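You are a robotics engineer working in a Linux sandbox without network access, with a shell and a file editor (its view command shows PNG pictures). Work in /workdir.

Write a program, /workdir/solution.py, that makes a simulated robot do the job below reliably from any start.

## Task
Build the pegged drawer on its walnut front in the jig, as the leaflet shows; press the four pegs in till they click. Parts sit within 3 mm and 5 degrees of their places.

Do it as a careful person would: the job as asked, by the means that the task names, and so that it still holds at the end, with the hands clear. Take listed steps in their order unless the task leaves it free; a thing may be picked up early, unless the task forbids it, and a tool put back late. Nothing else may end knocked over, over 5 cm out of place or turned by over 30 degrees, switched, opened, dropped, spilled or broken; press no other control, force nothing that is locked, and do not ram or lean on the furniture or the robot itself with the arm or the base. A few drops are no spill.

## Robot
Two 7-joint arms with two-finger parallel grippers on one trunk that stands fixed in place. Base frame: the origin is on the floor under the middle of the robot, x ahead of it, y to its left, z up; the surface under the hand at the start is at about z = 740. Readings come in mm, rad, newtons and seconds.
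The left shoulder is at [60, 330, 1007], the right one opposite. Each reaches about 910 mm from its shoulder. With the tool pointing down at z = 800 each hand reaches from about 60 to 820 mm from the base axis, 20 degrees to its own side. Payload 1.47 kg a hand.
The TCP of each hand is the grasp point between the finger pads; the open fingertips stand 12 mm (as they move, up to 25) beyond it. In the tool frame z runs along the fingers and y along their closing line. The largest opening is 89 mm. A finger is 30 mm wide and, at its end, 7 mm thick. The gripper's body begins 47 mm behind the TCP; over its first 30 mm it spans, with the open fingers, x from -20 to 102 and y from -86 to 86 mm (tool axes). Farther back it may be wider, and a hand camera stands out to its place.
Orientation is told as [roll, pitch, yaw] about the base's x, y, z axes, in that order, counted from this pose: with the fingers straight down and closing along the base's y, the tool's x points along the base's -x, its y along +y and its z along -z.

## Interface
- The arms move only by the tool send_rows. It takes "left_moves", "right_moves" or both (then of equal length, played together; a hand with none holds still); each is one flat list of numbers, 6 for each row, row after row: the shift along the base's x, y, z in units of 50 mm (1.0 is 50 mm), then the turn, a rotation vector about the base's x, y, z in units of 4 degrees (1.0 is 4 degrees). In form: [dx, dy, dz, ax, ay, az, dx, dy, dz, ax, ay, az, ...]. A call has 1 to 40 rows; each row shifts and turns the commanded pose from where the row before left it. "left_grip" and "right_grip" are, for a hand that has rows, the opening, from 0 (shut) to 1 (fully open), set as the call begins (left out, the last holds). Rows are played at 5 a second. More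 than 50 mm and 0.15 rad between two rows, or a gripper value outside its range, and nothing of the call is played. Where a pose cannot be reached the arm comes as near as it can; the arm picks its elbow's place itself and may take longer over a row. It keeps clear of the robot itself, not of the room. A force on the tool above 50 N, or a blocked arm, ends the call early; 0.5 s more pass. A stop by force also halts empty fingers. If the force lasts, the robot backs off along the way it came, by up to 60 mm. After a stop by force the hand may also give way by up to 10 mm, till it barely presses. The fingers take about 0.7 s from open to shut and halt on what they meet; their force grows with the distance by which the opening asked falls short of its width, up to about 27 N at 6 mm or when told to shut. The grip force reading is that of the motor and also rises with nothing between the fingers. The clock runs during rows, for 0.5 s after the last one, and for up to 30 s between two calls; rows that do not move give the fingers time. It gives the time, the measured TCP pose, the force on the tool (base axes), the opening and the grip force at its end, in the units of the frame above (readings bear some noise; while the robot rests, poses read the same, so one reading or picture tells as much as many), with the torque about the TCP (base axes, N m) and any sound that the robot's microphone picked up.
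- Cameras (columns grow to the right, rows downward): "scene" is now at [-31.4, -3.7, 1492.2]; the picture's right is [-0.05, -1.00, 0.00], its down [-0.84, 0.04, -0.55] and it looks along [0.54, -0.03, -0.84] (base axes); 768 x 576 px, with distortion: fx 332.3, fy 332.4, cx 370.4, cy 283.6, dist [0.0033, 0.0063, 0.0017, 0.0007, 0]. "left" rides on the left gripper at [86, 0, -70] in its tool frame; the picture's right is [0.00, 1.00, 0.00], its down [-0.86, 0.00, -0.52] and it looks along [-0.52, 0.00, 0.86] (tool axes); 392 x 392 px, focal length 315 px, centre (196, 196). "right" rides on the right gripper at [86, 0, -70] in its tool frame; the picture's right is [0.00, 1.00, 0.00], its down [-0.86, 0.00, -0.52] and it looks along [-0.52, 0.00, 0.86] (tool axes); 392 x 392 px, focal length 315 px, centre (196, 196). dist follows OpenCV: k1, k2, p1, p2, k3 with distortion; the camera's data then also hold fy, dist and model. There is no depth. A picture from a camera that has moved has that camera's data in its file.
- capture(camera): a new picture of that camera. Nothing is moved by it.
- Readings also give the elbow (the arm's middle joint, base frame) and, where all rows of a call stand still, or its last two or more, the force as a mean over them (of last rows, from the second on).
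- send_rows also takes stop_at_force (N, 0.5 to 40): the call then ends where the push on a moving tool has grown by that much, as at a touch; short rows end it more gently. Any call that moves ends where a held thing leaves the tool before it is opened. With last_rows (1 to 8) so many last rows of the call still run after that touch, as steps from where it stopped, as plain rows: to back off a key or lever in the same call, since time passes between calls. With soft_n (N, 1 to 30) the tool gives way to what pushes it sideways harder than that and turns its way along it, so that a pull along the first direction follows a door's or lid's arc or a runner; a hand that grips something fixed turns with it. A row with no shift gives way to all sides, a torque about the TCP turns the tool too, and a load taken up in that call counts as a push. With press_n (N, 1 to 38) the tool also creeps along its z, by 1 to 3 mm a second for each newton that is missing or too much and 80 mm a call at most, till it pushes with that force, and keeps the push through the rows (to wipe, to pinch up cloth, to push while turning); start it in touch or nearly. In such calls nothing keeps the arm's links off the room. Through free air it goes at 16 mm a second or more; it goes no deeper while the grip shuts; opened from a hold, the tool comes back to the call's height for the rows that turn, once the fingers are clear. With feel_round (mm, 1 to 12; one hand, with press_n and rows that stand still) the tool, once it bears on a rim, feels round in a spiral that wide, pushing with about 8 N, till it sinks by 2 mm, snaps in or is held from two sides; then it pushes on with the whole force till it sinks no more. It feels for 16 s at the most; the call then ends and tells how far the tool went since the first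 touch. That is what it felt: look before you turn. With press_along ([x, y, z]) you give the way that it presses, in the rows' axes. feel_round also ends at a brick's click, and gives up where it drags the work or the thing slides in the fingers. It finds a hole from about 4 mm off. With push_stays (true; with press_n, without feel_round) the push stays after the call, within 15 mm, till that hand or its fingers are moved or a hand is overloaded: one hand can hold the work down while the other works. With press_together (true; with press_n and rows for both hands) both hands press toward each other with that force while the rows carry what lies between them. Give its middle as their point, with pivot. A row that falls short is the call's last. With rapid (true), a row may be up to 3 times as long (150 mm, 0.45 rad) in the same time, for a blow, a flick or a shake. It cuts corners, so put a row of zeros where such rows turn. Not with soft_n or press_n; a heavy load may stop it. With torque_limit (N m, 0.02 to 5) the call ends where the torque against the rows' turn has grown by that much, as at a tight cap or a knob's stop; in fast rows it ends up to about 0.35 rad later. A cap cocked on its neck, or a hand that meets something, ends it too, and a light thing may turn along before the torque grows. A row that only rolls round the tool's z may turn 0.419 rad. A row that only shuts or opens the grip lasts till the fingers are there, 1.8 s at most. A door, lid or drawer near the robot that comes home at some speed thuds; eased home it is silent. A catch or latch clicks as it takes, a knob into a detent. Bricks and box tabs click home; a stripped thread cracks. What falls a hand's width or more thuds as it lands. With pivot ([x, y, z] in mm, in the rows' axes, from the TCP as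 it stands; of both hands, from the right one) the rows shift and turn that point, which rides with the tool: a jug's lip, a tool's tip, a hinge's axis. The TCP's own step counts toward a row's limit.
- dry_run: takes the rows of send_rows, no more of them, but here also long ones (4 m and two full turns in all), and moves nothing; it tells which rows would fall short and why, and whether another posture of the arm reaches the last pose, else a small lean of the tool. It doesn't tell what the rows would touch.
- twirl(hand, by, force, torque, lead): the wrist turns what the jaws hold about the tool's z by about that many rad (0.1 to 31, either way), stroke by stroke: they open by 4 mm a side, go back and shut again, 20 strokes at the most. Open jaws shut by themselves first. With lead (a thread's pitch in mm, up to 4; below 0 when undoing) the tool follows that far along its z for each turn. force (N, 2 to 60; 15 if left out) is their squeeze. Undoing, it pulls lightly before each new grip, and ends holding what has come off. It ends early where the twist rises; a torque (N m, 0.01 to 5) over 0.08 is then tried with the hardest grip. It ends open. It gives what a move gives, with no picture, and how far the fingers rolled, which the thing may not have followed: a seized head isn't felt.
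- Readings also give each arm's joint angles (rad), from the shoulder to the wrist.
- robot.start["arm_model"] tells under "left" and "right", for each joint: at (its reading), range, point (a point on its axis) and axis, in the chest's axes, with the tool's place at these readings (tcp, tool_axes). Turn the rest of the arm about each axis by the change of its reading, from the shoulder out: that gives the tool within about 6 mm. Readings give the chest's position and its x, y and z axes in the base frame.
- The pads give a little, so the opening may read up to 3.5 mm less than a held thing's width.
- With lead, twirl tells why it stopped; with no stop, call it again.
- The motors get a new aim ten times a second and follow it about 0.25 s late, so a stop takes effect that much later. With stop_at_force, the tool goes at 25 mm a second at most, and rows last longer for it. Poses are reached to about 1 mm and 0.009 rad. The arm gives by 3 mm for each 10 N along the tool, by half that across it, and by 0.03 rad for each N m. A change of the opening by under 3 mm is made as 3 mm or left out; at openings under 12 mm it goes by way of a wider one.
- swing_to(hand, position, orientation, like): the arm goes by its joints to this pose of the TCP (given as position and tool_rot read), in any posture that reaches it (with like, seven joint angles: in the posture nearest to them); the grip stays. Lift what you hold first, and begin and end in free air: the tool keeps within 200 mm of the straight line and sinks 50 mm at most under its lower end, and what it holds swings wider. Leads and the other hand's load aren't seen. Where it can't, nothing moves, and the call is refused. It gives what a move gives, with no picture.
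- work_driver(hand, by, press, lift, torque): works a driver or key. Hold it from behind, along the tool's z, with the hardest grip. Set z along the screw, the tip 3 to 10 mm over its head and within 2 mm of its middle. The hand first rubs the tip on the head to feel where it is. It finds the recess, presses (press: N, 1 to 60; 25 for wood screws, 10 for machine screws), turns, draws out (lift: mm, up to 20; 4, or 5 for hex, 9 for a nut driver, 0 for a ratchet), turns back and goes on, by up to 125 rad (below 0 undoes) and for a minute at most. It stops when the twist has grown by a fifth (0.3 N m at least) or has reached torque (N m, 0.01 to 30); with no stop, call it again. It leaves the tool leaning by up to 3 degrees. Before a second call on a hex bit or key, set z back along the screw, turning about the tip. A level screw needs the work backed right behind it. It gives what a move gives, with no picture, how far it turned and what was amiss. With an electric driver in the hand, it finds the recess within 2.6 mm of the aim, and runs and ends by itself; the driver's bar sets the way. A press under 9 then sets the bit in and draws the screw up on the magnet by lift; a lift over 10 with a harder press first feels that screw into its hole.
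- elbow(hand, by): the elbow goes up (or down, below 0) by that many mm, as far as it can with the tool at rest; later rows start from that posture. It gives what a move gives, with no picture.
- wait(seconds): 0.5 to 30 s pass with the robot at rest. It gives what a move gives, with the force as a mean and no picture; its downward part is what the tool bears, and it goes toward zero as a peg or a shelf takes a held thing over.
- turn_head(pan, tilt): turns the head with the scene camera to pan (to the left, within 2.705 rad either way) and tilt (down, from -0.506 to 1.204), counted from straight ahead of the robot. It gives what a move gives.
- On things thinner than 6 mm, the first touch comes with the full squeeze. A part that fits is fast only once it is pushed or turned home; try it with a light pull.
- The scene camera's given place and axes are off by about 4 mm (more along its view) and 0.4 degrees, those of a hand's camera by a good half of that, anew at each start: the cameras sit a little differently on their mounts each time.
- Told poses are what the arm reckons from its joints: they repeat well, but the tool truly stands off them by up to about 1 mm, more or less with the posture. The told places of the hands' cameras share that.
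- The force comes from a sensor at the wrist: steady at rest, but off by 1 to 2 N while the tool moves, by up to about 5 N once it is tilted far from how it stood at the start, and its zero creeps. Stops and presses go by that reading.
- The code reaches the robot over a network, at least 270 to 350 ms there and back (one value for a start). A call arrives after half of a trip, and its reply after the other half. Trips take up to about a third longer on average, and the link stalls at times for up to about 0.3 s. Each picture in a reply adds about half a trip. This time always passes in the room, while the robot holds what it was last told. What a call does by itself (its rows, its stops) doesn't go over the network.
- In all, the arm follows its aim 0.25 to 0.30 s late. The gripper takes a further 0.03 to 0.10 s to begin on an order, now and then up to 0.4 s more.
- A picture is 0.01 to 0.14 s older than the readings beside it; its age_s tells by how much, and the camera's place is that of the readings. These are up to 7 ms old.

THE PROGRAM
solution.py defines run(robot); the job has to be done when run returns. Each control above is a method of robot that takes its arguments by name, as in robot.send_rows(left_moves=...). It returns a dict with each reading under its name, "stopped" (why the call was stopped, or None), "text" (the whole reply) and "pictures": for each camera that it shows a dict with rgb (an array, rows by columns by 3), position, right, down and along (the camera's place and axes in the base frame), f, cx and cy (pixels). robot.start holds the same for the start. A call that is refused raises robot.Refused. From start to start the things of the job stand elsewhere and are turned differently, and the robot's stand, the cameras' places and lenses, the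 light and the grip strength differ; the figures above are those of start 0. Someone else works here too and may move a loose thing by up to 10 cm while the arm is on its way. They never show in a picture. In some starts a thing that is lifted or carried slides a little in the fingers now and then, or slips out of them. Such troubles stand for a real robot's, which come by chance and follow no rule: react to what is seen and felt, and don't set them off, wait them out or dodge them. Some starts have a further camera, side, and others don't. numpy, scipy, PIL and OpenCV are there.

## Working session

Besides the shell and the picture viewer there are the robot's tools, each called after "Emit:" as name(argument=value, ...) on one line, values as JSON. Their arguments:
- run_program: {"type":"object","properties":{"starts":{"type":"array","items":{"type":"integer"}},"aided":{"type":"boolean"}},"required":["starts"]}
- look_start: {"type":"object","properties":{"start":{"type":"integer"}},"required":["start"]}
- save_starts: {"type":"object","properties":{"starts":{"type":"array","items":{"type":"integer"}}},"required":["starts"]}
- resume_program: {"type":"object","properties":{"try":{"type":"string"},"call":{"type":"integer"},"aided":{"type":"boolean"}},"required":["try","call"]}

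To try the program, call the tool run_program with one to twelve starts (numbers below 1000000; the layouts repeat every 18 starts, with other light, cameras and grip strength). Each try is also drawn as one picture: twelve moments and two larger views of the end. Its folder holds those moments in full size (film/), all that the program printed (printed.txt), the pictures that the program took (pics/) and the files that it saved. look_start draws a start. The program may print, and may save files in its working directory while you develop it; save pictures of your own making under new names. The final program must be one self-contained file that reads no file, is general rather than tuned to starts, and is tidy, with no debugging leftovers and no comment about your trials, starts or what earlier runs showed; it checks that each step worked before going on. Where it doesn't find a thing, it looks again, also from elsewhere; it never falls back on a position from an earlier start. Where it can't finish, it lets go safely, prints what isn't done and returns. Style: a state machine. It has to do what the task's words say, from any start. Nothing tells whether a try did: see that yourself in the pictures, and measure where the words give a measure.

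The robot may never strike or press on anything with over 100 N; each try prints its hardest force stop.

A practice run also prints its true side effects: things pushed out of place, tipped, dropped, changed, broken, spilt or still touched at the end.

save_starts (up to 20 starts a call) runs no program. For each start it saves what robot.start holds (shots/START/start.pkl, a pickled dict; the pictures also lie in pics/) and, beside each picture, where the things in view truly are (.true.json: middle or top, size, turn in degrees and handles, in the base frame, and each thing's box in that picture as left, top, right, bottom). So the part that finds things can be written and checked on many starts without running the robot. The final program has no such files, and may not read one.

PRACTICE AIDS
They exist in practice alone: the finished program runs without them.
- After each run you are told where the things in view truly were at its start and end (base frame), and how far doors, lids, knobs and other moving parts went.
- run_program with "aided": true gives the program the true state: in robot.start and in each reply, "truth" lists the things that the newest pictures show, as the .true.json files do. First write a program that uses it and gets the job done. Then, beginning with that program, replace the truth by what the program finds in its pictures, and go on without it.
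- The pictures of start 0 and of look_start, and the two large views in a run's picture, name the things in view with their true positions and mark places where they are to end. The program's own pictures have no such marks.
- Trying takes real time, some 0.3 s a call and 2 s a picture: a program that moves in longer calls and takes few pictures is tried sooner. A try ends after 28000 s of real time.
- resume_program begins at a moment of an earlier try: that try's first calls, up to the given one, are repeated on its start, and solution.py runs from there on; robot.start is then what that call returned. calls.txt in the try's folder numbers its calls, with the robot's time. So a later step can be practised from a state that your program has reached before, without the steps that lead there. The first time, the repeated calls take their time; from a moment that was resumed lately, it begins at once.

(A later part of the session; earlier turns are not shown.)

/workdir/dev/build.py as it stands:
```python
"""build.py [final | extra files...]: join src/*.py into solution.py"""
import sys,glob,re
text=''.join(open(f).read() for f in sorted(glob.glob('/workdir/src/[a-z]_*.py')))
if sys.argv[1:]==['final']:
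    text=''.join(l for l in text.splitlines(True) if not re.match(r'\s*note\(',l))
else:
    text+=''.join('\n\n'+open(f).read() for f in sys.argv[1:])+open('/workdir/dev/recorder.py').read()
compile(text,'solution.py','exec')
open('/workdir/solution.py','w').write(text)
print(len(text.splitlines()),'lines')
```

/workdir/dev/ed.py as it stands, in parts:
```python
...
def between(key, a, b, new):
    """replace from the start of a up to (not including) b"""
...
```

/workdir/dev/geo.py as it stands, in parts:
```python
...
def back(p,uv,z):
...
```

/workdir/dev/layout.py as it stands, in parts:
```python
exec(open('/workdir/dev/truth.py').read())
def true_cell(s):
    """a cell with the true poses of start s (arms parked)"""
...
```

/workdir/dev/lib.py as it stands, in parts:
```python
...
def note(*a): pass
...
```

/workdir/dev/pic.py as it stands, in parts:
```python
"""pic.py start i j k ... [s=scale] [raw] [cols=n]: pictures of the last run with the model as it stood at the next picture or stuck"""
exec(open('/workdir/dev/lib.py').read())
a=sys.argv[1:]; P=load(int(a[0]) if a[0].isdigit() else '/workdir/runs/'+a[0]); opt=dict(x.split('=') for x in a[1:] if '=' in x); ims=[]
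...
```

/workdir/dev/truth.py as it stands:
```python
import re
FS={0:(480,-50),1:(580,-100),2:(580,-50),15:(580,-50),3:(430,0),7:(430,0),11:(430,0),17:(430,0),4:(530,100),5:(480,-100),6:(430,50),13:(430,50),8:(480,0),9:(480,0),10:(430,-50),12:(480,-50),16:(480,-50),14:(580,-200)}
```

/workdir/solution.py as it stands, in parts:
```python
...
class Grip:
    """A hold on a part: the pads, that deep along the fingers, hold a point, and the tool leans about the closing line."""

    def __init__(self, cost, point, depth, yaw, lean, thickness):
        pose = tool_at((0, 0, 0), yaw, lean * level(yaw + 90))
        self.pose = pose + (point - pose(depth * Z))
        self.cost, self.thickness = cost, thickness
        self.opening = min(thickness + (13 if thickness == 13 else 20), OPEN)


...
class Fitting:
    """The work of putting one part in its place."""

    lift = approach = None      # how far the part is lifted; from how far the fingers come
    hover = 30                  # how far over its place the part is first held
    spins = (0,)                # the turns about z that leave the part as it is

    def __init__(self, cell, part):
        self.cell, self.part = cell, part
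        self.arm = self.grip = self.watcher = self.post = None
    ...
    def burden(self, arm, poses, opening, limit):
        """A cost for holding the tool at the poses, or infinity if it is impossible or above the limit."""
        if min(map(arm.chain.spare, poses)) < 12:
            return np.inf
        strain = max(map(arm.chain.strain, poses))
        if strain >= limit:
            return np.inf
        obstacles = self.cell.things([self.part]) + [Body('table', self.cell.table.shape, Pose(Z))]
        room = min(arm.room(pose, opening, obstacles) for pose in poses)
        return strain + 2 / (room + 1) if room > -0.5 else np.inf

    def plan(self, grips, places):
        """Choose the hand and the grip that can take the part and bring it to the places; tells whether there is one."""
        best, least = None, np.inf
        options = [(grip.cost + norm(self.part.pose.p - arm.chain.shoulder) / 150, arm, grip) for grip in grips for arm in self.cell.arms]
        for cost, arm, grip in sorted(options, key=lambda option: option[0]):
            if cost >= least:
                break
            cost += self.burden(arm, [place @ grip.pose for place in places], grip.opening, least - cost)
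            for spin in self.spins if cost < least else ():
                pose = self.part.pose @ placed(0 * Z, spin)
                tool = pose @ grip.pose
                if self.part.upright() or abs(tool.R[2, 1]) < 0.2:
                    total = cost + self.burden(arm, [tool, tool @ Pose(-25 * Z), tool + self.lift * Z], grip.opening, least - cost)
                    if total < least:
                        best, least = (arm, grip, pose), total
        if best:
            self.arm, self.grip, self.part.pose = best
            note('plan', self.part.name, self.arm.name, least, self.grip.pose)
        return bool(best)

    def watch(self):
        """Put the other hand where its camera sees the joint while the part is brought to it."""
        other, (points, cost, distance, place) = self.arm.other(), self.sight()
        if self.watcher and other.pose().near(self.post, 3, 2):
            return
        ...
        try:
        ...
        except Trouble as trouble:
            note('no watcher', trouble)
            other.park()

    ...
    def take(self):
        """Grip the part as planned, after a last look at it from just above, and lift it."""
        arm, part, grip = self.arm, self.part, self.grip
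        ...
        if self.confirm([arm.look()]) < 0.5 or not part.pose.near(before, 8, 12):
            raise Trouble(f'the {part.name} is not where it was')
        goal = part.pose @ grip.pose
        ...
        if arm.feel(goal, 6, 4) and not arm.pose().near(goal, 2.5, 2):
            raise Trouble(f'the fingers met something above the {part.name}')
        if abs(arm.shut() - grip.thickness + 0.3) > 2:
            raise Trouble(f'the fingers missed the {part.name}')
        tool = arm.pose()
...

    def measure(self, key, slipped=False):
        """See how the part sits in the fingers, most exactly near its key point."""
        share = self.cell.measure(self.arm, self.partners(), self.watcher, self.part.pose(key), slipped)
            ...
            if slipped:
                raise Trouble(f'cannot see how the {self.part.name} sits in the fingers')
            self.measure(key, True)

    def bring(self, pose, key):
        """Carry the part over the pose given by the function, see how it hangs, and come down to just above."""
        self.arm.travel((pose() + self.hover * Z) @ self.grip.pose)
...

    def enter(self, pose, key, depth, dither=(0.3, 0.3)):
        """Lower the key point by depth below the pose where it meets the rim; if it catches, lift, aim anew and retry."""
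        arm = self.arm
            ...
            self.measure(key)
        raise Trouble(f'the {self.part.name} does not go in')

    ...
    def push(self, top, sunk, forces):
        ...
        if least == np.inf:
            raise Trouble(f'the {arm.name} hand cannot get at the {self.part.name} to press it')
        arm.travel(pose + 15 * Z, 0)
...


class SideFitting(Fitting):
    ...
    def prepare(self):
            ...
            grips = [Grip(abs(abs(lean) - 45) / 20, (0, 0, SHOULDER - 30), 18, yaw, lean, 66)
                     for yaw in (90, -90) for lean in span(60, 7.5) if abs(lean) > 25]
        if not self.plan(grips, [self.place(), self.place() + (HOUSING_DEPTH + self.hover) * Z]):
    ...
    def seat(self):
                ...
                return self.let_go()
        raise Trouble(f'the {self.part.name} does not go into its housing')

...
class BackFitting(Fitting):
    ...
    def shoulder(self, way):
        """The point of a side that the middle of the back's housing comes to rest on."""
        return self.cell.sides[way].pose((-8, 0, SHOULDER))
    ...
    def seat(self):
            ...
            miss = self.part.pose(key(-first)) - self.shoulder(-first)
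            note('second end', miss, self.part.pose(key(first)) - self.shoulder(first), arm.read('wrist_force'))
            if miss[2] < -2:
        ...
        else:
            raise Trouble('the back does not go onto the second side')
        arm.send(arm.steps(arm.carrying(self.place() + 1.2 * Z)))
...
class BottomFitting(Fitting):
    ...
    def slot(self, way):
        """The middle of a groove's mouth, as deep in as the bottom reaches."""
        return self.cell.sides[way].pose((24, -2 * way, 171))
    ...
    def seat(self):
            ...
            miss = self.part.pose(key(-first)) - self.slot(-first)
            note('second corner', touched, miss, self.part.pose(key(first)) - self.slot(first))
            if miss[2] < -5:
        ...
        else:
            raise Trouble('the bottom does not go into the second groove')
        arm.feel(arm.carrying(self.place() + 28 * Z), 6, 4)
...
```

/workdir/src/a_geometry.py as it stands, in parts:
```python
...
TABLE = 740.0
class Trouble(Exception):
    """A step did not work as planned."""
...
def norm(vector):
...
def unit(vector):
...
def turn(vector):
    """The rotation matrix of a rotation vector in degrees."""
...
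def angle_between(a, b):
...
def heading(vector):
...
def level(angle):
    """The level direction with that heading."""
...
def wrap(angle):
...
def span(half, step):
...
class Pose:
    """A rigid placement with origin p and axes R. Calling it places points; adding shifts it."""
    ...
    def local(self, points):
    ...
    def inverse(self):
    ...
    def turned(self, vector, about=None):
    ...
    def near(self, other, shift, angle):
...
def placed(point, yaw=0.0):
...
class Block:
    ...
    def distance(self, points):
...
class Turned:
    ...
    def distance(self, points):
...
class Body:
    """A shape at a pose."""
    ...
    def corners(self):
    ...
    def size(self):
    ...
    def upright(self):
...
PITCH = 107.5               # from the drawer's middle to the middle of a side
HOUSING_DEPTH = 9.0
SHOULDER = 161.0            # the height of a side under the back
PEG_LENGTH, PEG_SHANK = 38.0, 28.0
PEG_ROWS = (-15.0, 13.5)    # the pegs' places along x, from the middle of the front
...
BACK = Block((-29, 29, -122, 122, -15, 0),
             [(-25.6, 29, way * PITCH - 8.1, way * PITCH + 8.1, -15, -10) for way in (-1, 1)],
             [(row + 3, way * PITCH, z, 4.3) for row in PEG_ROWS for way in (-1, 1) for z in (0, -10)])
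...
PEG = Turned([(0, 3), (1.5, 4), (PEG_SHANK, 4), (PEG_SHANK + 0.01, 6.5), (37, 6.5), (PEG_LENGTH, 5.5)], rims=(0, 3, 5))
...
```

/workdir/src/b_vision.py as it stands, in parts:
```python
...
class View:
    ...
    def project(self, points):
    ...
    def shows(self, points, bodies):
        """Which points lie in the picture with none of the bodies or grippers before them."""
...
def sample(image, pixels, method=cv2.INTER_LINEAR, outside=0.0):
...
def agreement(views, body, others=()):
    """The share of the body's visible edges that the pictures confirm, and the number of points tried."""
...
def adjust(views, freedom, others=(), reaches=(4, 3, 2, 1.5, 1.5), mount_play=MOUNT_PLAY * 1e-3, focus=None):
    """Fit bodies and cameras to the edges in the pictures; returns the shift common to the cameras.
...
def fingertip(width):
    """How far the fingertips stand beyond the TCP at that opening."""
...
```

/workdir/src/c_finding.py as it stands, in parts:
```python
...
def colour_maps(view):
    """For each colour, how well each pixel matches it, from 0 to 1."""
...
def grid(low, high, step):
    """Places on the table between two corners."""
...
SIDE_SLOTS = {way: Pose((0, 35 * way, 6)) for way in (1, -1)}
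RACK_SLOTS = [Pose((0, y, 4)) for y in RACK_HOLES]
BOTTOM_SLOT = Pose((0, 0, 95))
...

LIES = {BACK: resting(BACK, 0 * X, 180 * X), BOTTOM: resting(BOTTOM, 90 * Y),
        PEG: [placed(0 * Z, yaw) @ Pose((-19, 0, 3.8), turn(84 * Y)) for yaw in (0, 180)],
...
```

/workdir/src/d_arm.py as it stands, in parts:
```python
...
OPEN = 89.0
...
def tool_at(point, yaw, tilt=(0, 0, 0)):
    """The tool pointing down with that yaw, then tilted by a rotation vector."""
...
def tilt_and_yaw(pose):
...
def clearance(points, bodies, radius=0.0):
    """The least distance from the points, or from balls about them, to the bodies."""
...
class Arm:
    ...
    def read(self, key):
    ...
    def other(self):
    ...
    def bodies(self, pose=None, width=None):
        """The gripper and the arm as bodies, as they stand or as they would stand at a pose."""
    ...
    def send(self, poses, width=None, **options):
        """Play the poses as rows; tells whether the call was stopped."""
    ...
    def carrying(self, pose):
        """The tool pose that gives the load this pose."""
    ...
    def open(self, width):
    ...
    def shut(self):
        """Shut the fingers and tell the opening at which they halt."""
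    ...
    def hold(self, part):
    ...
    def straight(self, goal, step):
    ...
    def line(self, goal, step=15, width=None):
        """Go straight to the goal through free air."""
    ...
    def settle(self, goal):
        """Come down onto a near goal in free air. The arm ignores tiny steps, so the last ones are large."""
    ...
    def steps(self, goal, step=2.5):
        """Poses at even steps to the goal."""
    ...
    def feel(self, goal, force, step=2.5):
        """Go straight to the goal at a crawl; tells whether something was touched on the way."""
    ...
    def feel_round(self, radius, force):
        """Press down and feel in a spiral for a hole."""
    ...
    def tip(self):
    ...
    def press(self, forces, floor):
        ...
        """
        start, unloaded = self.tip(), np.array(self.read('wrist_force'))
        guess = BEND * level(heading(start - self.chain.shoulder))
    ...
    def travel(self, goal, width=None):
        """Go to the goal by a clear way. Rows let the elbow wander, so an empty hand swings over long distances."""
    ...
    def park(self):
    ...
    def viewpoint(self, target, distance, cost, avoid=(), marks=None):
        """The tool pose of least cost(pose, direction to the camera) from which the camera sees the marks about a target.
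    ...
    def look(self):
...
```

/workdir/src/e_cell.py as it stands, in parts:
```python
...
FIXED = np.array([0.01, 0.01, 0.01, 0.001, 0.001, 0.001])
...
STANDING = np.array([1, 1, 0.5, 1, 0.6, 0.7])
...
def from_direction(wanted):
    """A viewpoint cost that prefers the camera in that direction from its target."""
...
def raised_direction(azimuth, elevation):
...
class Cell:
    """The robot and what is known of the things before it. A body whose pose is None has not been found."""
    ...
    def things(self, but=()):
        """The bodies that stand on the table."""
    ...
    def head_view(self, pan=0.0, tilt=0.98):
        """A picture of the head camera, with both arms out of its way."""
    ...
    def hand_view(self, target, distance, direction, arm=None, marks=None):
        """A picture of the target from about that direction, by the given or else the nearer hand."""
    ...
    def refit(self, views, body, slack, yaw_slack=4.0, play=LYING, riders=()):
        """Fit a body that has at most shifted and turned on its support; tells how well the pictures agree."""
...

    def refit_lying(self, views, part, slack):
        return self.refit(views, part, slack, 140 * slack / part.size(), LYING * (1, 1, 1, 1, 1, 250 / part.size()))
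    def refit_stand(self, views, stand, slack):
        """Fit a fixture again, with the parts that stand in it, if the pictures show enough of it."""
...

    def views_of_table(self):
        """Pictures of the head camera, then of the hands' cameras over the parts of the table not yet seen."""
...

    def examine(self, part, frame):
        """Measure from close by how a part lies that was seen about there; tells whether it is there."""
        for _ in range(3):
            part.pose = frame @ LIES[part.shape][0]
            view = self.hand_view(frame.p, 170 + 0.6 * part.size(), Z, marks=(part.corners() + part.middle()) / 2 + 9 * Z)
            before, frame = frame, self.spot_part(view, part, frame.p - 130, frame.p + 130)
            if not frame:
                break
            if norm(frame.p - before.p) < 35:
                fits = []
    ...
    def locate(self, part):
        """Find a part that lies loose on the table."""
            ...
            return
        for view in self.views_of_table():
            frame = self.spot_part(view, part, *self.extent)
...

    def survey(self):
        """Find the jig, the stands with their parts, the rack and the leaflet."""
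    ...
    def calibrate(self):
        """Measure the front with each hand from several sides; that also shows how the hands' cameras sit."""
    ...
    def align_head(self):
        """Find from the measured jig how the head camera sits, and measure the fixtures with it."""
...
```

```bash
cd /workdir; cat > src/f_job.py <<'E'


# ---------------------------------------------------------------- fitting the parts

class Grip:
    """A hold on a part: the pads, that deep along the fingers, hold a point, and the tool leans about the closing line."""

    def __init__(self, cost, point, depth, yaw, lean, thickness, gap=10, frame=Pose()):
        pose = tool_at((0, 0, 0), yaw, lean * level(yaw + 90))
        self.pose = frame @ (pose + (point - pose(depth * Z)))
        self.cost, self.thickness, self.opening = cost, thickness, thickness + 2 * gap


DITHER = [(0, 0), (0, 0), (0, 0), (1, 1), (-1, -1), (-1, 1), (1, -1), (2, 0), (-2, 0), (0, 2), (0, -2), (0, 0)]


class Fitting:
    """The work of putting one part in its place."""

    lift = approach = None      # how far the part is lifted; from how far the fingers come
    hover = 30                  # how far over its place the part is first held
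    spins = (0,)                # the turns about z that leave the part as it is
    wobble = STANDING           # how far the part may be off where it stands

    def __init__(self, cell, part):
        self.cell, self.part = cell, part
        self.arm = self.grip = self.origin = self.watcher = self.post = None
        self.done = False
        self.troubles = 0

    def burden(self, arm, poses, opening, limit):
        """A cost for holding the tool at the poses, or infinity if it is impossible or above the limit."""
        if min(map(arm.chain.spare, poses)) < 12:
            return np.inf
        strain = max(map(arm.chain.strain, poses))
        if strain >= limit:
            return np.inf
        obstacles = self.cell.things([self.part]) + [Body('table', self.cell.table.shape, Pose(Z))]
        room = min(arm.room(pose, opening, obstacles) for pose in poses)
        return strain + 2 / (room + 1) if room > -0.5 else np.inf

    def plan(self, places):
        """Choose the hand and the grip that can take the part and bring it to the places; tells whether there is one."""
        best, least = None, np.inf
        options = [(grip.cost + norm(self.part.pose.p - arm.chain.shoulder) / 150, arm, grip)
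                   for grip in self.grips() for arm in self.cell.arms]
        for cost, arm, grip in sorted(options, key=lambda option: option[0]):
            if cost >= least:
                break
            cost += self.burden(arm, [place @ grip.pose for place in places], grip.opening, least - cost)
            for spin in self.spins if cost < least else ():
                pose = self.part.pose @ placed(0 * Z, spin)
                tool = pose @ grip.pose
                if self.part.upright() or abs(tool.R[2, 1]) < 0.2:
                    total = cost + self.burden(arm, [tool, tool @ Pose(-25 * Z), tool + self.lift * Z], grip.opening, least - cost)
                    if total < least:
                        best, least = (arm, grip, pose), total
        if best:
            self.arm, self.grip, self.part.pose = best
            note('plan', self.part.name, self.arm.name, least, self.grip.pose)
        return bool(best)

    def plan_shift(self):
        """Plan to lay the part down where it can be taken for fitting; returns that pose."""
        cell, part, now = self.cell, self.part, self.part.pose
        spots = grid(cell.extent[0] + 40, cell.extent[1] - 40, 25)
        free = np.min([body.distance(spots + 5 * Z) for body in cell.things([part])], axis=0)
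        costs = norm(spots - now.p) / 200 + norm(spots - cell.front.pose.p) / 200 + 3 * np.exp(-free / (40 + part.size() / 2))
        lie = resting_like(part)
        for _ in range(6):
            spot = spots[costs.argmin()]
            costs[norm(spots - spot) < 80] = np.inf
            for yaw in (0, 45, -45, 90, -90, 135, -135, 180):
                part.pose = target = placed(spot, yaw) @ lie
                skin = target(part.shape.skin(12))
                on_table = ((skin[:, :2] > cell.extent[0]) & (skin[:, :2] < cell.extent[1])).all()
                handy = on_table and clearance(skin, cell.things([part])) > 15 and self.plan(self.places())
                part.pose = now
                if handy and self.plan([target, target + self.lift * Z]):
                    return target
        raise Trouble(f'neither hand can take the {part.name} as it lies')

    def watch(self):
        """Put the other hand where its camera sees the joint while the part is brought to it."""
        other, (points, cost, distance) = self.arm.other(), self.sight()
        if self.watcher is other and other.pose().near(self.post, 3, 2):
            return
        poses = self.places() + ([] if self.arm.load else [self.part.pose + self.lift * Z])
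        ahead = [body for pose in poses for body in self.arm.bodies(pose @ self.grip.pose, self.grip.opening)]
        ahead += [Body('path', self.part.shape, pose) for pose in poses]
        marks = np.vstack([point + 12 * np.vstack([np.eye(3), -np.eye(3)[:2]]) + 3 * Z for point in points])
        self.watcher = None
        try:
            self.post = other.viewpoint(np.mean(points, axis=0), distance, cost, ahead, marks)
            other.travel(self.post, OPEN)
            self.watcher = other
        except Trouble as trouble:
            note('no watcher', trouble)
            other.park()

    def views(self):
        return [arm.look() for arm in (self.arm, self.watcher) if arm]

    def confirm(self, views):
        """Fit the part again where it waits to be taken; tells whether it is there."""
        before = self.part.pose
        if self.part.upright() and self.part.shape is not BACK:
            share = self.cell.refit(views, self.part, 3, 1, self.wobble)
        else:
            share = self.cell.refit_lying(views, self.part, 4)
        return share > 0.45 and self.part.pose.near(before, 8, 12) and self.cell.coloured(views, self.part)

    def find_in_stand(self, stand, slot, distance, elevation):
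        """Look for the part in its stand, and else on the table."""
        cell, part = self.cell, self.part
        last, part.pose = part.pose, stand.pose @ slot
        if last and last.near(part.pose, 40, 180):
            view = cell.hand_view(part.middle() + 20 * Z, distance, raised_direction(180, elevation))
            cell.refit_stand([view], stand, 12)
            if self.confirm([view]):
                return
        part.pose = last
        cell.locate(part)

    def take(self):
        """Grip the part as planned, after a last look at it from just above, and lift it."""
        arm, part, grip = self.arm, self.part, self.grip
        approach = grip.pose @ Pose(-self.approach * Z)
        arm.travel(part.pose @ approach, grip.opening)
        if not self.confirm([arm.look()]):
            raise Trouble(f'the {part.name} is not where it was')
        self.origin, goal = part.pose, part.pose @ grip.pose
        arm.line(part.pose @ approach)
        if arm.feel(goal, 6, 4) and not arm.pose().near(goal, 2.5, 2):
            raise Trouble(f'the fingers met something above the {part.name}')
        if abs(arm.shut() - grip.thickness + 0.3) > 2:
            raise Trouble(f'the fingers missed the {part.name}')
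        tool = arm.pose()
        part.pose = tool @ Pose((goal.local(tool.p) * (-1, 0, -1))) @ grip.pose.inverse()
        arm.hold(part)
        arm.line(tool + self.lift * Z, 8)

    def measure(self, key, slipped=False):
        """See how the part sits in the fingers, most exactly near its key point."""
        share = self.cell.measure(self.arm, self.partners(), self.watcher, self.part.pose(key), slipped)
        if share < 0.45:
            if slipped:
                raise Trouble(f'cannot see how the {self.part.name} sits in the fingers')
            self.measure(key, True)

    def bring(self, pose, key):
        """Carry the part over the pose given by the function, see how it hangs, and come down to just above."""
        self.arm.travel((pose() + self.hover * Z) @ self.grip.pose)
        self.watch()
        self.measure(key, slipped=True)
        self.arm.settle(self.arm.carrying(pose() + 4 * Z))
        self.measure(key)

    def enter(self, pose, key, depth, dither=(0.3, 0.3)):
        """Lower the key point by depth below the pose where it meets the rim; if it catches, lift, aim anew and retry."""
        arm = self.arm
        for offset in DITHER:
            shift = self.cell.front.pose.R @ np.append(np.multiply(offset, dither), 0)
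            arm.settle(arm.carrying(pose() + shift + 2.5 * Z))
            arm.send(arm.steps(arm.carrying(pose() + shift - depth * Z)))
            self.measure(key)
            miss = self.part.pose(key) - pose()(key)
            note('enter', self.part.name, miss, arm.read('wrist_force'))
            if miss[2] < -0.55 * depth:
                return
            arm.send(arm.steps(arm.aim + (depth + 2.5) * Z))
            self.measure(key)
        raise Trouble(f'the {self.part.name} does not go in')

    def let_go(self):
        arm = self.arm
        arm.open(self.grip.opening)
        arm.line(arm.pose() @ Pose(-self.approach * Z), 10)

    def put_down(self, pose):
        """Set the held part down softly at that pose, and let go."""
        arm = self.arm
        arm.travel(arm.carrying(pose + self.lift * Z))
        arm.feel(arm.carrying(pose - 2 * Z), 4)
        self.let_go()

    def push(self, top, home, forces):
        """Press a point down with shut fingers toward the height home; tells whether it snapped or got there."""
        arm, least = self.arm, np.inf
        now = tilt_and_yaw(arm.pose())[1]
        for lean, twist in itertools.product((0, 10, -10, 20, -20), span(180, 30)):
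            tool = Grip(0, top, fingertip(0), now + twist, lean, 0).pose
            cost = abs(lean) / 5 + abs(twist) / 90
            cost += self.burden(arm, [tool + 15 * Z, tool + (home - top[2]) * Z], 0, least - cost)
            if cost < least:
                pose, least = tool, cost
        if least == np.inf:
            raise Trouble(f'the {arm.name} hand cannot get at the {self.part.name} to press it')
        arm.travel(pose + 15 * Z, 0)
        snapped, left = False, -np.inf
        if arm.feel(pose + (home - top[2] - 6) * Z, 4, 3):
            snapped, left = arm.press(forces, home - 3), arm.tip()[2] - home
        arm.send(arm.straight(arm.aim + 30 * Z, 10))
        arm.aim = arm.pose()
        note('pushed', self.part.name, snapped, left)
        return -4 < left < (2.5 if snapped else self.proud)

    def press(self):
        """Most parts need no pressing."""

    def sits(self, views):
        """Whether the pictures show the part in its place; the parts that it joins are measured with it."""
        cell, part = self.cell, self.part
        part.pose = self.place()
        adjust(views, {body: (body.pose, FIXED if body is cell.front else STANDING) for body in [part, *self.partners()]}, cell.things())
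        share, _ = agreement(views, part, cell.things())
        note('fitted', cell, views)
        note('sits', part.name, self.place().inverse() @ part.pose, share, cell.coloured(views, part))
        return share > 0.5 and part.pose.near(self.place(), 2.5, 3) and cell.coloured(views, part)


class SideFitting(Fitting):
    lift, approach = 55, 55

    def __init__(self, cell, way):
        super().__init__(cell, cell.sides[way])
        self.way = way

    def place(self):
        return self.cell.front.pose @ Pose((5, self.way * PITCH, -HOUSING_DEPTH))

    def places(self):
        return [self.place(), self.place() + (HOUSING_DEPTH + self.hover) * Z]

    def partners(self):
        return [self.cell.front]

    def find(self):
        self.find_in_stand(self.cell.side_stand, SIDE_SLOTS[self.way], 270, 55)

    def grips(self):
        if self.part.upright():
            return [Grip(abs(lean) / 20, (0, 0, SHOULDER - 25), 10, yaw, lean, 15) for yaw in (0, 180) for lean in span(40, 10)]
        return [Grip(abs(abs(lean) - 45) / 20, (0, 0, SHOULDER - 30), 18, yaw, lean, 66)
                for yaw in (90, -90) for lean in span(90, 7.5) if abs(lean) > 25]

    def sight(self):
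        return [self.place()(HOUSING_DEPTH * Z)], from_direction(raised_direction(125 * self.arm.other().way, 36)), 190

    def seat(self):
        arm, foot = self.arm, np.zeros(3)
        self.bring(lambda: self.place() + HOUSING_DEPTH * Z, foot)
        arm.settle(arm.carrying(self.place() + (HOUSING_DEPTH + 3) * Z))
        arm.feel(arm.carrying(self.place() - 2 * Z), 5)
        if self.part.pose.p[2] > self.place().p[2] + 3:
            arm.feel_round(3, 10)
        self.measure(foot)
        note('side', self.place().inverse() @ self.part.pose)
        if self.part.pose.p[2] > self.place().p[2] + 2.5:
            raise Trouble(f'the {self.part.name} does not go into its housing')
        self.let_go()


class BackFitting(Fitting):
    lift, approach = 30, 45

    def __init__(self, cell):
        super().__init__(cell, cell.back)

    def shoulder(self, way):
        """The point of a side that the middle of the back's housing comes to rest on."""
        return self.cell.sides[way].pose((-8, 0, SHOULDER))

    def place(self):
        left, right = self.shoulder(1), self.shoulder(-1)
        return placed((left + right) / 2 + 10 * Z, heading(left - right) - 90)

    def places(self):
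        return [self.place(), self.place() + (5 + self.hover) * Z]

    def partners(self):
        return [self.cell.front, *self.cell.sides.values()]

    def find(self):
        self.cell.locate(self.part)

    def grips(self):
        return [Grip(abs(lean) / 15 + abs(along) / 10, (0, along, -7), 14, yaw, lean, 58, 9)
                for yaw in (90, -90) for lean in span(40, 10) for along in span(40, 10)]

    def sight(self):
        return [self.place()((-35, way * PITCH, -10)) for way in (1, -1)], from_direction(raised_direction(180, 35)), 260

    def seat(self):
        """One housing goes onto its side first; that end then steers the other."""
        arm, first = self.arm, self.arm.other().way
        short = -1.5 * self.cell.front.pose.R[:, 0]

        def key(way):
            return np.array([0, way * PITCH, -15])

        def entry(way, roll):
            pose = self.place().turned(self.cell.front.pose.R @ (-first * roll, 0, 0))
            return pose + (self.shoulder(way) + short - pose(key(way)))

        self.bring(lambda: entry(first, 2.0), key(first))
        self.enter(lambda: entry(first, 2.0), key(first), 3.5, (0, 0.3))
        for offset in DITHER:
            shift = 0.3 * offset[1] * self.cell.front.pose.R[:, 1]
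            arm.send(arm.steps(arm.carrying(entry(-first, 1.7) + shift + 2.5 * Z)))
            arm.send(arm.steps(arm.carrying(entry(-first, 0) + shift - 3.8 * Z), 1.5))
            self.measure(key(-first))
            miss = self.part.pose(key(-first)) - self.shoulder(-first)
            note('second end', miss, self.part.pose(key(first)) - self.shoulder(first), arm.read('wrist_force'))
            if miss[2] < -2:
                break
        else:
            raise Trouble('the back does not go onto the second side')
        arm.send(arm.steps(arm.carrying(self.place() + 1.2 * Z)))
        arm.send(arm.steps(arm.carrying(self.place() - 1 * Z)))
        self.measure(np.zeros(3))
        self.let_go()


class PegFitting(Fitting):
    lift, approach, hover = 40, 30, 20
    spins = range(0, 360, 30)
    wobble = np.array([1, 1, 0.4, 1, 1, 0.01])
    proud = 0.3

    def __init__(self, cell, peg, way, row):
        super().__init__(cell, peg)
        self.way, self.row = way, row

    def mouth(self):
        return self.cell.back.pose @ Pose((self.row + 3, self.way * PITCH, 0))

    def place(self):
        return self.mouth() @ Pose(-PEG_SHANK * Z)

    def places(self):
        return [self.mouth() - 14 * Z, self.mouth() + self.hover * Z]

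    def partners(self):
        return [self.cell.front, *self.cell.sides.values(), self.cell.back]

    def find(self):
        """Take the pegs of the rack first; they are all alike."""
        cell = self.cell
        last, loose = self.part.pose, [self.part] + [peg for peg in cell.pegs if peg is not self.part and not peg.rest]
        view = cell.hand_view(cell.rack.pose(30 * Z), 200, raised_direction(180, 60))
        for peg in loose:
            peg.pose = None
        cell.refit_stand([view], cell.rack, 12)
        poses = [cell.rack.pose @ slot for slot in RACK_SLOTS[::-self.way]]
        poses = [pose for pose in poses if cell.coloured([view], Body('peg', PEG, pose))]
        for peg, pose in zip(loose, poses):
            peg.pose = pose
        if not poses:
            self.part.pose = last
            cell.locate(self.part)

    def grips(self):
        if self.part.upright():
            return [Grip(abs(lean) / 15, (0, 0, 33), 18, yaw, lean, 13, 6.5) for yaw in self.spins for lean in span(30, 15)]
        by_the_ends = Pose(PEG_LENGTH / 2 * Z, turn(90 * X))
        return ([Grip(abs(abs(lean) - 40) / 15, (0, 0, 33), 21, yaw, lean, 13, 6.5)
                 for yaw in self.spins for lean in span(90, 10) if abs(lean) > 15]
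                + [Grip(3 + abs(lean) / 30, (0, 0, 0), 21, yaw, lean, PEG_LENGTH, 6, by_the_ends)
                   for yaw in (0, 180) for lean in span(45, 15)])

    def sight(self):
        closing = (self.mouth() @ self.grip.pose).R[:, 1]

        def cost(pose, direction):
            return abs(angle_between(direction, Z) - 60) / 15 + abs(abs(wrap(2 * (heading(direction) - heading(closing)))) / 2 - 55) / 25
        return [self.mouth().p], cost, 170

    def seat(self):
        self.bring(self.mouth, np.zeros(3))
        self.enter(self.mouth, np.zeros(3), 4)
        self.arm.feel(self.arm.carrying(self.mouth() - 14 * Z), 5)
        self.let_go()

    def press(self):
        top = self.mouth()((self.mouth().local(self.part.pose.p)[2] + PEG_LENGTH) * Z)
        if not self.push(top, self.place()(PEG_LENGTH * Z)[2], range(8, 39, 5)):
            raise Trouble('the peg does not click home')


class BottomFitting(Fitting):
    lift, approach = 45, 50
    spins = (0, 180)
    wobble = STANDING * (1, 1, 1, 0.3, 3, 1)
    proud = 2.5

    def __init__(self, cell):
        super().__init__(cell, cell.bottom)

    def place(self):
        return self.cell.front.pose @ Pose((29, 0, 83))

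    def slot(self, way):
        """The middle of a groove's mouth, as deep in as the bottom reaches."""
        return self.cell.sides[way].pose((24, -2 * way, 171))

    def rim(self):
        left, right = self.slot(1), self.slot(-1)
        return placed((left + right) / 2 + 89 * Z, heading(left - right) - 90)

    def places(self):
        return [self.rim(), self.rim() + (self.hover + 5) * Z, self.place() + 35 * Z]

    def partners(self):
        return [self.cell.front, *self.cell.sides.values(), self.cell.back]

    def find(self):
        self.find_in_stand(self.cell.bottom_stand, BOTTOM_SLOT, 320, 45)

    def grips(self):
        return [Grip(abs(lean) / 15 + abs(along) / 20, (0, along, 74), 10, yaw, lean, 5)
                for yaw in (90, -90) for lean in span(45, 7.5) for along in span(40, 20)]

    def sight(self):
        way = self.arm.other().way
        return [self.slot(way)], from_direction(raised_direction(135 * way, 40)), 200

    def seat(self):
        """One corner goes into its groove first, then the other; the bottom slides the last bit by itself."""
        arm, first = self.arm, self.arm.other().way

        def key(way):
            return np.array([0, way * 105.5, -89])

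        def entry():
            pose = self.rim().turned(self.cell.front.pose.R @ (-first * 2.0, 0, 0))
            return pose + (self.slot(first) - first * 1.0 * self.cell.front.pose.R[:, 1] - pose(key(first)))

        self.bring(entry, key(first))
        self.enter(entry, key(first), 4, (0.3, 0))
        for offset in DITHER:
            shift = 0.3 * offset[0] * self.cell.front.pose.R[:, 0]
            touched = arm.feel(arm.carrying(self.rim() + shift - 7 * Z), 4)
            self.measure(key(-first))
            miss = self.part.pose(key(-first)) - self.slot(-first)
            note('second corner', touched, miss, self.part.pose(key(first)) - self.slot(first))
            if miss[2] < -5:
                break
            arm.line(arm.carrying(entry() - 4 * Z), 3)
        else:
            raise Trouble('the bottom does not go into the second groove')
        arm.feel(arm.carrying(self.place() + 28 * Z), 6, 4)
        self.measure(np.zeros(3))
        if self.part.pose.p[2] > self.place().p[2] + 50:
            raise Trouble('the bottom sticks in the grooves')
        self.let_go()

    def press(self):
        top = self.place()(89 * Z)
        if not self.push(top + (self.part.pose.p[2] - self.place().p[2]) * Z, top[2], (6, 11)):
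            raise Trouble('the bottom does not go all the way down')
E
cat > src/g_run.py <<'E'


# ---------------------------------------------------------------- the state machine

class State(enum.Enum):
    SURVEY = enum.auto()    # find the fixtures and calibrate the cameras
    CHOOSE = enum.auto()    # pick the leaflet's next step
    FIND = enum.auto()      # measure where its part is
    SHIFT = enum.auto()     # lay a part that lies awkwardly down elsewhere
    TAKE = enum.auto()
    SEAT = enum.auto()
    PRESS = enum.auto()
    CHECK = enum.auto()
    RECOVER = enum.auto()   # get clear after a trouble and decide where to go on
    FINISH = enum.auto()    # let go, park the arms and report
    END = enum.auto()


class Job:
    """Each state is a method that does its step and names the next state."""

    PATIENCE = 3    # troubles with one step before giving up

    def __init__(self, robot):
        self.cell = cell = Cell(robot)
        holes = itertools.product(PEG_ROWS, (-1, 1))
        self.fittings = [SideFitting(cell, -1), SideFitting(cell, 1), BackFitting(cell),
                         *(PegFitting(cell, peg, way, row) for peg, (row, way) in zip(cell.pegs, holes)), BottomFitting(cell)]
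        self.fitting = self.fittings[0]
        self.failed = None

    def run(self):
        state = State.SURVEY
        while state is not State.END:
            try:
                state = getattr(self, state.name.lower())()
            except (Trouble, self.cell.robot.Refused) as trouble:
                print(f'{state.name.lower()}: {trouble}')
                note('TROUBLE', trouble)
                self.fitting.troubles += 1
                self.failed = self.failed if state is State.RECOVER else state
                state = State.RECOVER if self.fitting.troubles <= self.PATIENCE else State.FINISH

    def survey(self):
        self.cell.survey()
        self.cell.calibrate()
        self.cell.align_head()
        return State.CHOOSE

    def choose(self):
        for self.fitting in self.fittings:
            if not self.fitting.done:
                return State.FIND
        return State.FINISH

    def find(self):
        self.fitting.find()
        return State.TAKE if self.fitting.plan(self.fitting.places()) else State.SHIFT

    def shift(self):
        target = self.fitting.plan_shift()
        self.fitting.take()
        self.fitting.put_down(target)
        return State.FIND

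    def take(self):
        self.fitting.watcher = None
        self.fitting.watch()
        self.fitting.take()
        return State.SEAT

    def seat(self):
        self.fitting.seat()
        return State.PRESS

    def press(self):
        self.fitting.press()
        return State.CHECK

    def check(self):
        fitting = self.fitting
        if not fitting.sits(fitting.views()):
            raise Trouble(f'the {fitting.part.name} does not sit right')
        fitting.done, fitting.part.rest = True, fitting.part.pose
        return State.CHOOSE

    def recover(self):
        if self.failed is State.SURVEY:
            return State.SURVEY
        arm = self.fitting.arm
        if arm and arm.load:
            arm.feel(arm.aim + 15 * Z, 10, 4)
            return State.SEAT
        return State.PRESS if self.failed is State.PRESS else State.CHOOSE

    def finish(self):
        for arm in self.cell.arms:
            try:
                if arm.load:
                    self.fitting.put_down(self.fitting.origin)
                arm.park()
            except (Trouble, self.cell.robot.Refused) as trouble:
                print(f'finish: {trouble}')
        missing = [fitting.part.name for fitting in self.fittings if not fitting.done]
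        print(f'Not done: {", ".join(missing)}.' if missing else 'The drawer is built.')
        return State.END


def run(robot):
    Job(robot).run()
E
cat > tmp/e.py <<'E'
import sys; sys.path.insert(0,'/workdir/dev'); from ed import *
rep('c','''LIES = {''','''def resting_like(part):
    """The part's pose relative to the table under its middle."""
    return part.pose - np.append(part.middle()[:2], part.corners()[:, 2].min() + (0.7 if part.shape is PEG else 0))


LIES = {''')
rep('e','''    def refit_lying(self''','''    def coloured(self, views, part):
        """Whether the pictures show the part's colour where it is thought to be."""
        points, matches = part.pose(part.shape.skin(part.size() / 14)), []
        for view in views:
            seen = points[view.shows(points, [part, *self.things([part])])]
            seen += 2.5 * unit(part.middle() - seen)
            matches.extend(sample(colour_maps(view)['walnut' if part.shape is PEG else 'maple'], view.project(seen)))
        note('coloured', part.name, np.mean(matches or [0]), len(matches))
        return np.mean(matches or [0]) > 0.45

    def refit_lying(self''')
between('e','''    def views_of_table(self):''','''    def examine(self''','''    def views_of_table(self, near):
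        """A picture of the head camera, then close ones of the whole table, first where the head does not see it."""
        view = self.head_view()
        yield view
        unseen = grid(self.extent[0] + 20, self.extent[1] - 20, 25)
        unseen = unseen[np.all([body.distance(unseen) > 3 for body in self.things()], axis=0)]
        worth = np.where(view.shows(unseen + 5 * Z, self.things()), 0.1, 1) / (150 + norm(unseen - near)) ** 2
        neighbours = norm(unseen[:, None] - unseen) < 150
        for _ in range(16):
            if not worth.any():
                return
            patch = neighbours[(neighbours @ worth).argmax()] & (worth > 0)
            middle = np.average(unseen[patch], 0, worth[patch])
            try:
                view = self.hand_view(middle, 380, Z, marks=unseen[patch] + 5 * Z)
            except Trouble:
                worth[patch] = 0
                continue
            worth[view.shows(unseen + 5 * Z, self.things()) | (norm(unseen - middle) < 40)] = 0
            yield view

    def spot_part(self, view, part, low, high, ruled_out=()):
        """The frame on the table in which the view shows the part lying, or None."""
        yaws, step, colour = np.arange(0, 180, 4), 5, 'maple'
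        if part.shape is PEG:
            yaws, step, colour = np.arange(0, 360, 15), 2.5, 'peg' if view.pose.p[2] > TABLE + 600 else 'walnut'
        spots = grid(np.maximum(low[:2], self.extent[0]), np.minimum(high[:2], self.extent[1]), step)
        frame, score = spot(view, [(part.shape, LIES[part.shape][0], colour)], yaws, spots,
                            [*self.things([part]), *ruled_out], min(9, part.size() / 8))
        note('spot', part.name, frame, score)
        return frame if score > (0.68 if colour == 'peg' else 0.57) else None

''')
between('e','''        for view in self.views_of_table():''','''    def survey(self''','''        ruled_out = []
        for view in self.views_of_table((last or self.front.pose).p):
            for _ in range(3):
                frame = self.spot_part(view, part, *self.extent, ruled_out)
                if not frame:
                    break
                if self.examine(part, frame):
                    return
                ruled_out.append(Body(part.name, part.shape, frame @ LIES[part.shape][0]))
        raise Trouble(f'cannot find the {part.name}')

''')
rep('e','''        for _ in range(3):
            part.pose = frame @ LIES[part.shape][0]
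            view = self.hand_view(frame.p, 170 + 0.6 * part.size(), Z, marks=(part.corners() + part.middle()) / 2 + 9 * Z)
''','''        for _ in range(3):
            part.pose = frame @ LIES[part.shape][0]
            try:
                view = self.hand_view(frame.p, 170 + 0.6 * part.size(), Z, marks=(part.corners() + part.middle()) / 2 + 9 * Z)
            except Trouble:
                break
''')
E
python3 tmp/e.py && python3 dev/build.py; cat > tmp/a.py <<'E'
exec(open('/workdir/dev/lib.py').read()); exec(open('/workdir/dev/layout.py').read())
import time
for s in map(int,sys.argv[1:]):
    c,tp=true_cell(s); out=f'{s}: '
    def report(f):
        t=time.time(); ok=f.plan(f.places()); o=''
        if not ok:
            try: tg=f.plan_shift(); o='SHIFT to %s '%(tg.p.round(),)
            except Trouble as e: return 'IMPOSSIBLE %s %.0fs | '%(f.part.name,time.time()-t)
        return o+'%s %s tilt %.0f/%.0f %.0fs | '%(f.part.name,f.arm.name[0],norm(tilt_and_yaw(f.part.pose@f.grip.pose)[0]),norm(tilt_and_yaw(f.grip.pose)[0]),time.time()-t)
    for w in (-1,1):
        f=SideFitting(c,w); out+=report(f); f.part.pose=f.place()
    f=BackFitting(c); out+=report(f); f.part.pose=f.place()
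    for k,(row,way) in enumerate(itertools.product(PEG_ROWS,(-1,1))):
        f=PegFitting(c,c.pegs[k],way,row); f.part.pose=c.rack.pose@RACK_SLOTS[k]
        if k==3 and tp:
            for lie in LIES[PEG]:
                f.part.pose=placed([*tp[0]['centre'][:2],740],tp[0]['yaw']+90)@lie; out+=report(f)
        elif k in(0,2): out+=report(f)
        f.part.pose=f.place()
    f=BottomFitting(c); out+=report(f)
    print(out,flush=True)
E
python3 tmp/a.py 0 1 2 3 4 5 6 7 8 > tmp/o1 & python3 tmp/a.py 9 10 11 12 13 14 15 16 17 > tmp/o2; wait; cat tmp/o1 tmp/o2
```

```text
2012 lines
Still running in the background as job /tmp/bash_jobs.1000/882003edb4c3 (pid 4649).
```

```bash
cd /workdir; cat tmp/o1 tmp/o2
```

```text
0: right side l tilt 0/0 0s | left side l tilt 0/0 0s | back r tilt 0/0 0s | peg l tilt 0/0 2s | peg l tilt 15/15 2s | peg l tilt 34/50 3s | peg l tilt 34/50 3s | bottom r tilt 0/0 0s | 
1: right side r tilt 20/20 0s | left side l tilt 0/0 0s | back r tilt 10/10 4s | peg r tilt 0/0 2s | peg r tilt 0/0 2s | bottom r tilt 15/15 0s | 
2: right side l tilt 20/20 0s | left side l tilt 0/0 0s | back r tilt 0/0 0s | peg l tilt 15/15 2s | peg l tilt 15/15 0s | peg l tilt 24/60 3s | peg l tilt 34/50 2s | bottom r tilt 22/22 0s | 
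3: right side l tilt 0/0 0s | left side l tilt 0/0 0s | back r tilt 10/10 0s | peg l tilt 0/0 4s | peg l tilt 0/0 3s | bottom r tilt 0/0 0s | 
4: right side l tilt 0/0 0s | left side l tilt 0/0 0s | back r tilt 0/0 0s | peg l tilt 0/0 2s | peg l tilt 0/0 2s | peg l tilt 34/50 5s | peg l tilt 14/70 4s | bottom r tilt 30/30 0s | 
5: right side l tilt 10/10 0s | left side l tilt 0/0 0s | back r tilt 0/0 0s | peg r tilt 0/0 3s | peg l tilt 15/15 2s | bottom r tilt 0/0 0s | 
6: right side l tilt 0/0 0s | left side l tilt 0/0 0s | back l tilt 0/0 0s | peg l tilt 0/0 3s | peg l tilt 0/0 3s | IMPOSSIBLE peg 296s | peg l tilt 34/50 4s | bottom r tilt 0/0 0s | 
7: right side l tilt 0/0 0s | left side l tilt 0/0 0s | back r tilt 0/0 0s | peg l tilt 0/0 3s | peg l tilt 0/0 3s | peg l tilt 44/40 4s | peg l tilt 34/50 4s | bottom r tilt 0/0 0s | 
9: right side l tilt 0/0 0s | left side l tilt 0/0 0s | back r tilt 0/0 0s | peg l tilt 0/0 3s | peg l tilt 0/0 3s | peg l tilt 34/50 4s | peg l tilt 6/90 6s | bottom r tilt 0/0 0s | 
10: right side l tilt 0/0 0s | left side l tilt 0/0 0s | back r tilt 0/0 0s | peg l tilt 0/0 4s | peg l tilt 0/0 3s | bottom r tilt 0/0 0s | 
```

```bash
cd /workdir; kill -- -$(cat /tmp/bash_jobs.1000/882003edb4c3/pid); cat > tmp/e.py <<'E'
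import sys; sys.path.insert(0,'/workdir/dev'); from ed import *
rep('f','''    def plan(self, places):
        """Choose the hand and the grip that can take the part and bring it to the places; tells whether there is one."""
''','''    def plan(self, grips=None, places=None):
        """Choose the hand and the grip that can take the part and bring it to the places; tells whether there is one."""
        grips, places = grips or self.grips(), places or self.places()
''')
rep('f',"                   for grip in self.grips() for arm in self.cell.arms]","                   for grip in grips for arm in self.cell.arms]")
between('f','''    def plan_shift(self):''','''    def watch(self):''','''    def shifting_grips(self):
        """Grips from above across the part as it lies, wherever the fingers can span it."""
        part = self.part
        axis = part.pose.R[:, np.argmax(part.shape.high - part.shape.low)]
        frame = placed(np.append(part.middle()[:2], TABLE), heading(axis))
        length, width, height = np.ptp(frame.local(part.corners()), axis=0)
        frame, height = part.pose.inverse() @ frame, min(height, 12) / 2
        spans = [(width, (0, 180), self.holds(length)), (length, (90, -90), [0])]
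        return [Grip(abs(lean) / 30 + abs(along) / 50, (along, 0, height), fingertip(thickness) - height + 2, yaw, lean, thickness, 7, frame)
                for thickness, yaws, alongs in spans if thickness < 75
                for yaw in yaws for along in alongs for lean in span(45, 15)]

    def holds(self, length):
        return span(length / 3, 20)

    def plan_shift(self):
        """Plan to lay the part down where it can be taken for fitting; returns that pose."""
        cell, part, now, grips = self.cell, self.part, self.part.pose, self.shifting_grips()
        spots = grid(cell.extent[0] + 40, cell.extent[1] - 40, 25)
        free = np.min([body.distance(spots + 5 * Z) for body in cell.things([part])], axis=0)
        costs = norm(spots - now.p) / 200 + norm(spots - cell.front.pose.p) / 200 + 8 * np.exp(-free / (30 + part.size() / 2))
        lie = resting_like(part)
        for _ in range(5 if grips and self.plan(grips, [now]) else 0):
            spot = spots[costs.argmin()]
            costs[norm(spots - spot) < 80] = np.inf
            for yaw in (0, 45, -45, 90, -90, 135, -135, 180):
                target = placed(spot, yaw) @ lie
                skin = target(part.shape.skin(12))
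                if ((skin[:, :2] > cell.extent[0]) & (skin[:, :2] < cell.extent[1])).all() and clearance(skin, cell.things([part])) > 15:
                    part.pose = target
                    handy, part.pose = self.plan(), now
                    if handy and self.plan(grips, [target, target + self.lift * Z]):
                        return target
        raise Trouble(f'neither hand can take the {part.name} as it lies')

''')
rep('f',"for lean in span(90, 7.5) if abs(lean) > 25]","for lean in span(60, 7.5) if abs(lean) > 25]")
between('f','''        by_the_ends =''','''    def sight(self):
        closing''','''        return [Grip(abs(abs(lean) - 40) / 15, (0, 0, 33), 21, yaw, lean, 13, 6.5)
                for yaw in self.spins for lean in span(60, 10) if abs(lean) > 15]

    def holds(self, length):
        return [14]

''')
rep('g',"self.fitting.plan(self.fitting.places())","self.fitting.plan()")
E
python3 tmp/e.py; sed -i 's/f.plan(f.places())/f.plan()/' tmp/a.py; timeout 500 python3 tmp/a.py 6 8 4 9 17 15 > tmp/o1 & timeout 500 python3 tmp/a.py 11 12 13 14 16 > tmp/o2; wait; cat tmp/o1 tmp/o2
```

```text
6: right side l tilt 0/0 0s | left side l tilt 0/0 0s | back l tilt 0/0 0s | peg l tilt 0/0 3s | peg l tilt 0/0 3s | SHIFT to [228. 154. 746.] peg l tilt 30/85 8s | peg l tilt 34/50 4s | bottom r tilt 0/0 0s | 
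8: right side l tilt 0/0 0s | left side l tilt 0/0 0s | back l tilt 0/0 0s | peg l tilt 0/0 3s | peg l tilt 0/0 3s | peg r tilt 44/40 4s | SHIFT to [272.  94. 746.] peg l tilt 0/84 7s | bottom r tilt 0/0 0s | 
4: right side l tilt 0/0 0s | left side l tilt 0/0 0s | back r tilt 0/0 0s | peg l tilt 0/0 2s | peg l tilt 0/0 2s | peg l tilt 34/50 5s | SHIFT to [326. 177. 746.] peg l tilt 0/84 8s | bottom r tilt 30/30 0s | 
9: right side l tilt 0/0 0s | left side l tilt 0/0 0s | back r tilt 0/0 0s | peg l tilt 0/0 2s | peg l tilt 0/0 3s | peg l tilt 34/50 4s | SHIFT to [274.  29. 746.] peg r tilt 0/84 10s | bottom r tilt 0/0 0s | 
17: right side l tilt 0/0 0s | left side l tilt 0/0 0s | back r tilt 0/0 0s | peg l tilt 0/0 3s | peg l tilt 0/0 3s | peg l tilt 34/50 3s | SHIFT to [249. 107. 746.] peg l tilt 15/84 10s | bottom r tilt 0/0 0s | 
15: right side l tilt 20/20 0s | left side l tilt 0/0 0s | back r tilt 0/0 0s | peg l tilt 15/15 2s | peg l tilt 15/15 0s | SHIFT to [377.  27. 746.] peg l tilt 0/84 4s | peg l tilt 34/50 3s | bottom r tilt 22/22 0s | 
11: right side l tilt 0/0 0s | left side l tilt 0/0 0s | back r tilt 10/10 0s | peg l tilt 0/0 3s | peg l tilt 0/0 3s | SHIFT to [259.  91. 746.] peg l tilt 30/85 14s | SHIFT to [221.  89. 746.] peg l tilt 30/85 11s | bottom r tilt 0/0 0s | 
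12: right side l tilt 0/0 0s | left side l tilt 0/0 0s | back r tilt 0/0 0s | peg l tilt 0/0 3s | peg l tilt 15/15 3s | bottom r tilt 0/0 0s | 
13: right side l tilt 0/0 0s | left side l tilt 0/0 0s | back l tilt 0/0 0s | peg l tilt 0/0 3s | peg l tilt 0/0 3s | SHIFT to [258. 134. 746.] peg l tilt 30/85 15s | SHIFT to [222. 146. 746.] peg l tilt 30/85 10s | bottom r tilt 0/0 0s | 
14: right side r tilt 10/10 0s | left side l tilt 10/10 0s | back r tilt 0/0 0s | peg r tilt 0/0 2s | peg r tilt 0/0 2s | SHIFT to [ 409. -110.  746.] peg l tilt 0/84 10s | SHIFT to [ 371. -110.  746.] peg l tilt 0/84 5s | bottom r tilt 0/0 0s | 
16: right side l tilt 0/0 0s | left side l tilt 0/0 0s | back r tilt 0/0 0s | peg l tilt 0/0 2s | peg l tilt 15/15 3s | bottom r tilt 0/0 0s | 
```

```bash
cd /workdir; python3 dev/build.py
```

```text
2028 lines
```

Emit:
run_program(starts=[9])

```text
start 9: the program ran to its end; ended at 562 s after 262 calls; force stops 0; side effects: none; picture: runs/029_start9/film.png
truly, at the start (base frame, mm): left maple side middle [515.0, 315.0, 832.0], turned -90.0 degrees; right maple side middle [515.0, 245.0, 831.0], turned -90.0 degrees; housed maple back middle [410.0, -435.0, 748.0], turned 56.0 degrees; sliding plywood bottom middle [528.0, -310.0, 835.0], turned -90.0 degrees; button peg middle [380.0, 334.0, 763.0], turned -90.0 degrees; button peg middle [380.0, 298.0, 763.0], turned -90.0 degrees; button peg middle [380.0, 262.0, 763.0], turned -90.0 degrees; button peg middle [366.0, 55.0, 745.0], turned 124.0 degrees; grooved drawer front middle [480.0, 0.0, 761.0], turned -90.0 degrees; leaflet middle [686.0, 120.0, 873.0], turned -89.0 degrees
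truly, at the end (base frame, mm): left maple side middle [485.0, 107.0, 846.0], turned -90.0 degrees; right maple side middle [485.0, -108.0, 846.0], turned -90.0 degrees; housed maple back middle [477.0, 0.0, 924.0], turned -90.0 degrees; sliding plywood bottom middle [528.0, -310.0, 835.0], turned -90.0 degrees; button peg middle [465.0, 107.0, 923.0], turned 150.0 degrees; button peg middle [380.0, 298.0, 763.0], turned -90.0 degrees; button peg middle [465.0, -108.0, 923.0], turned -30.0 degrees; button peg middle [366.0, 55.0, 745.0], turned 124.0 degrees
find: the right hand has no clear way
find: the right hand has no clear way
find: the right hand has no clear way
find: the right hand has no clear way
Not done: peg, peg, bottom.
cpu 90 s, 65 pictures, 146 moves
```

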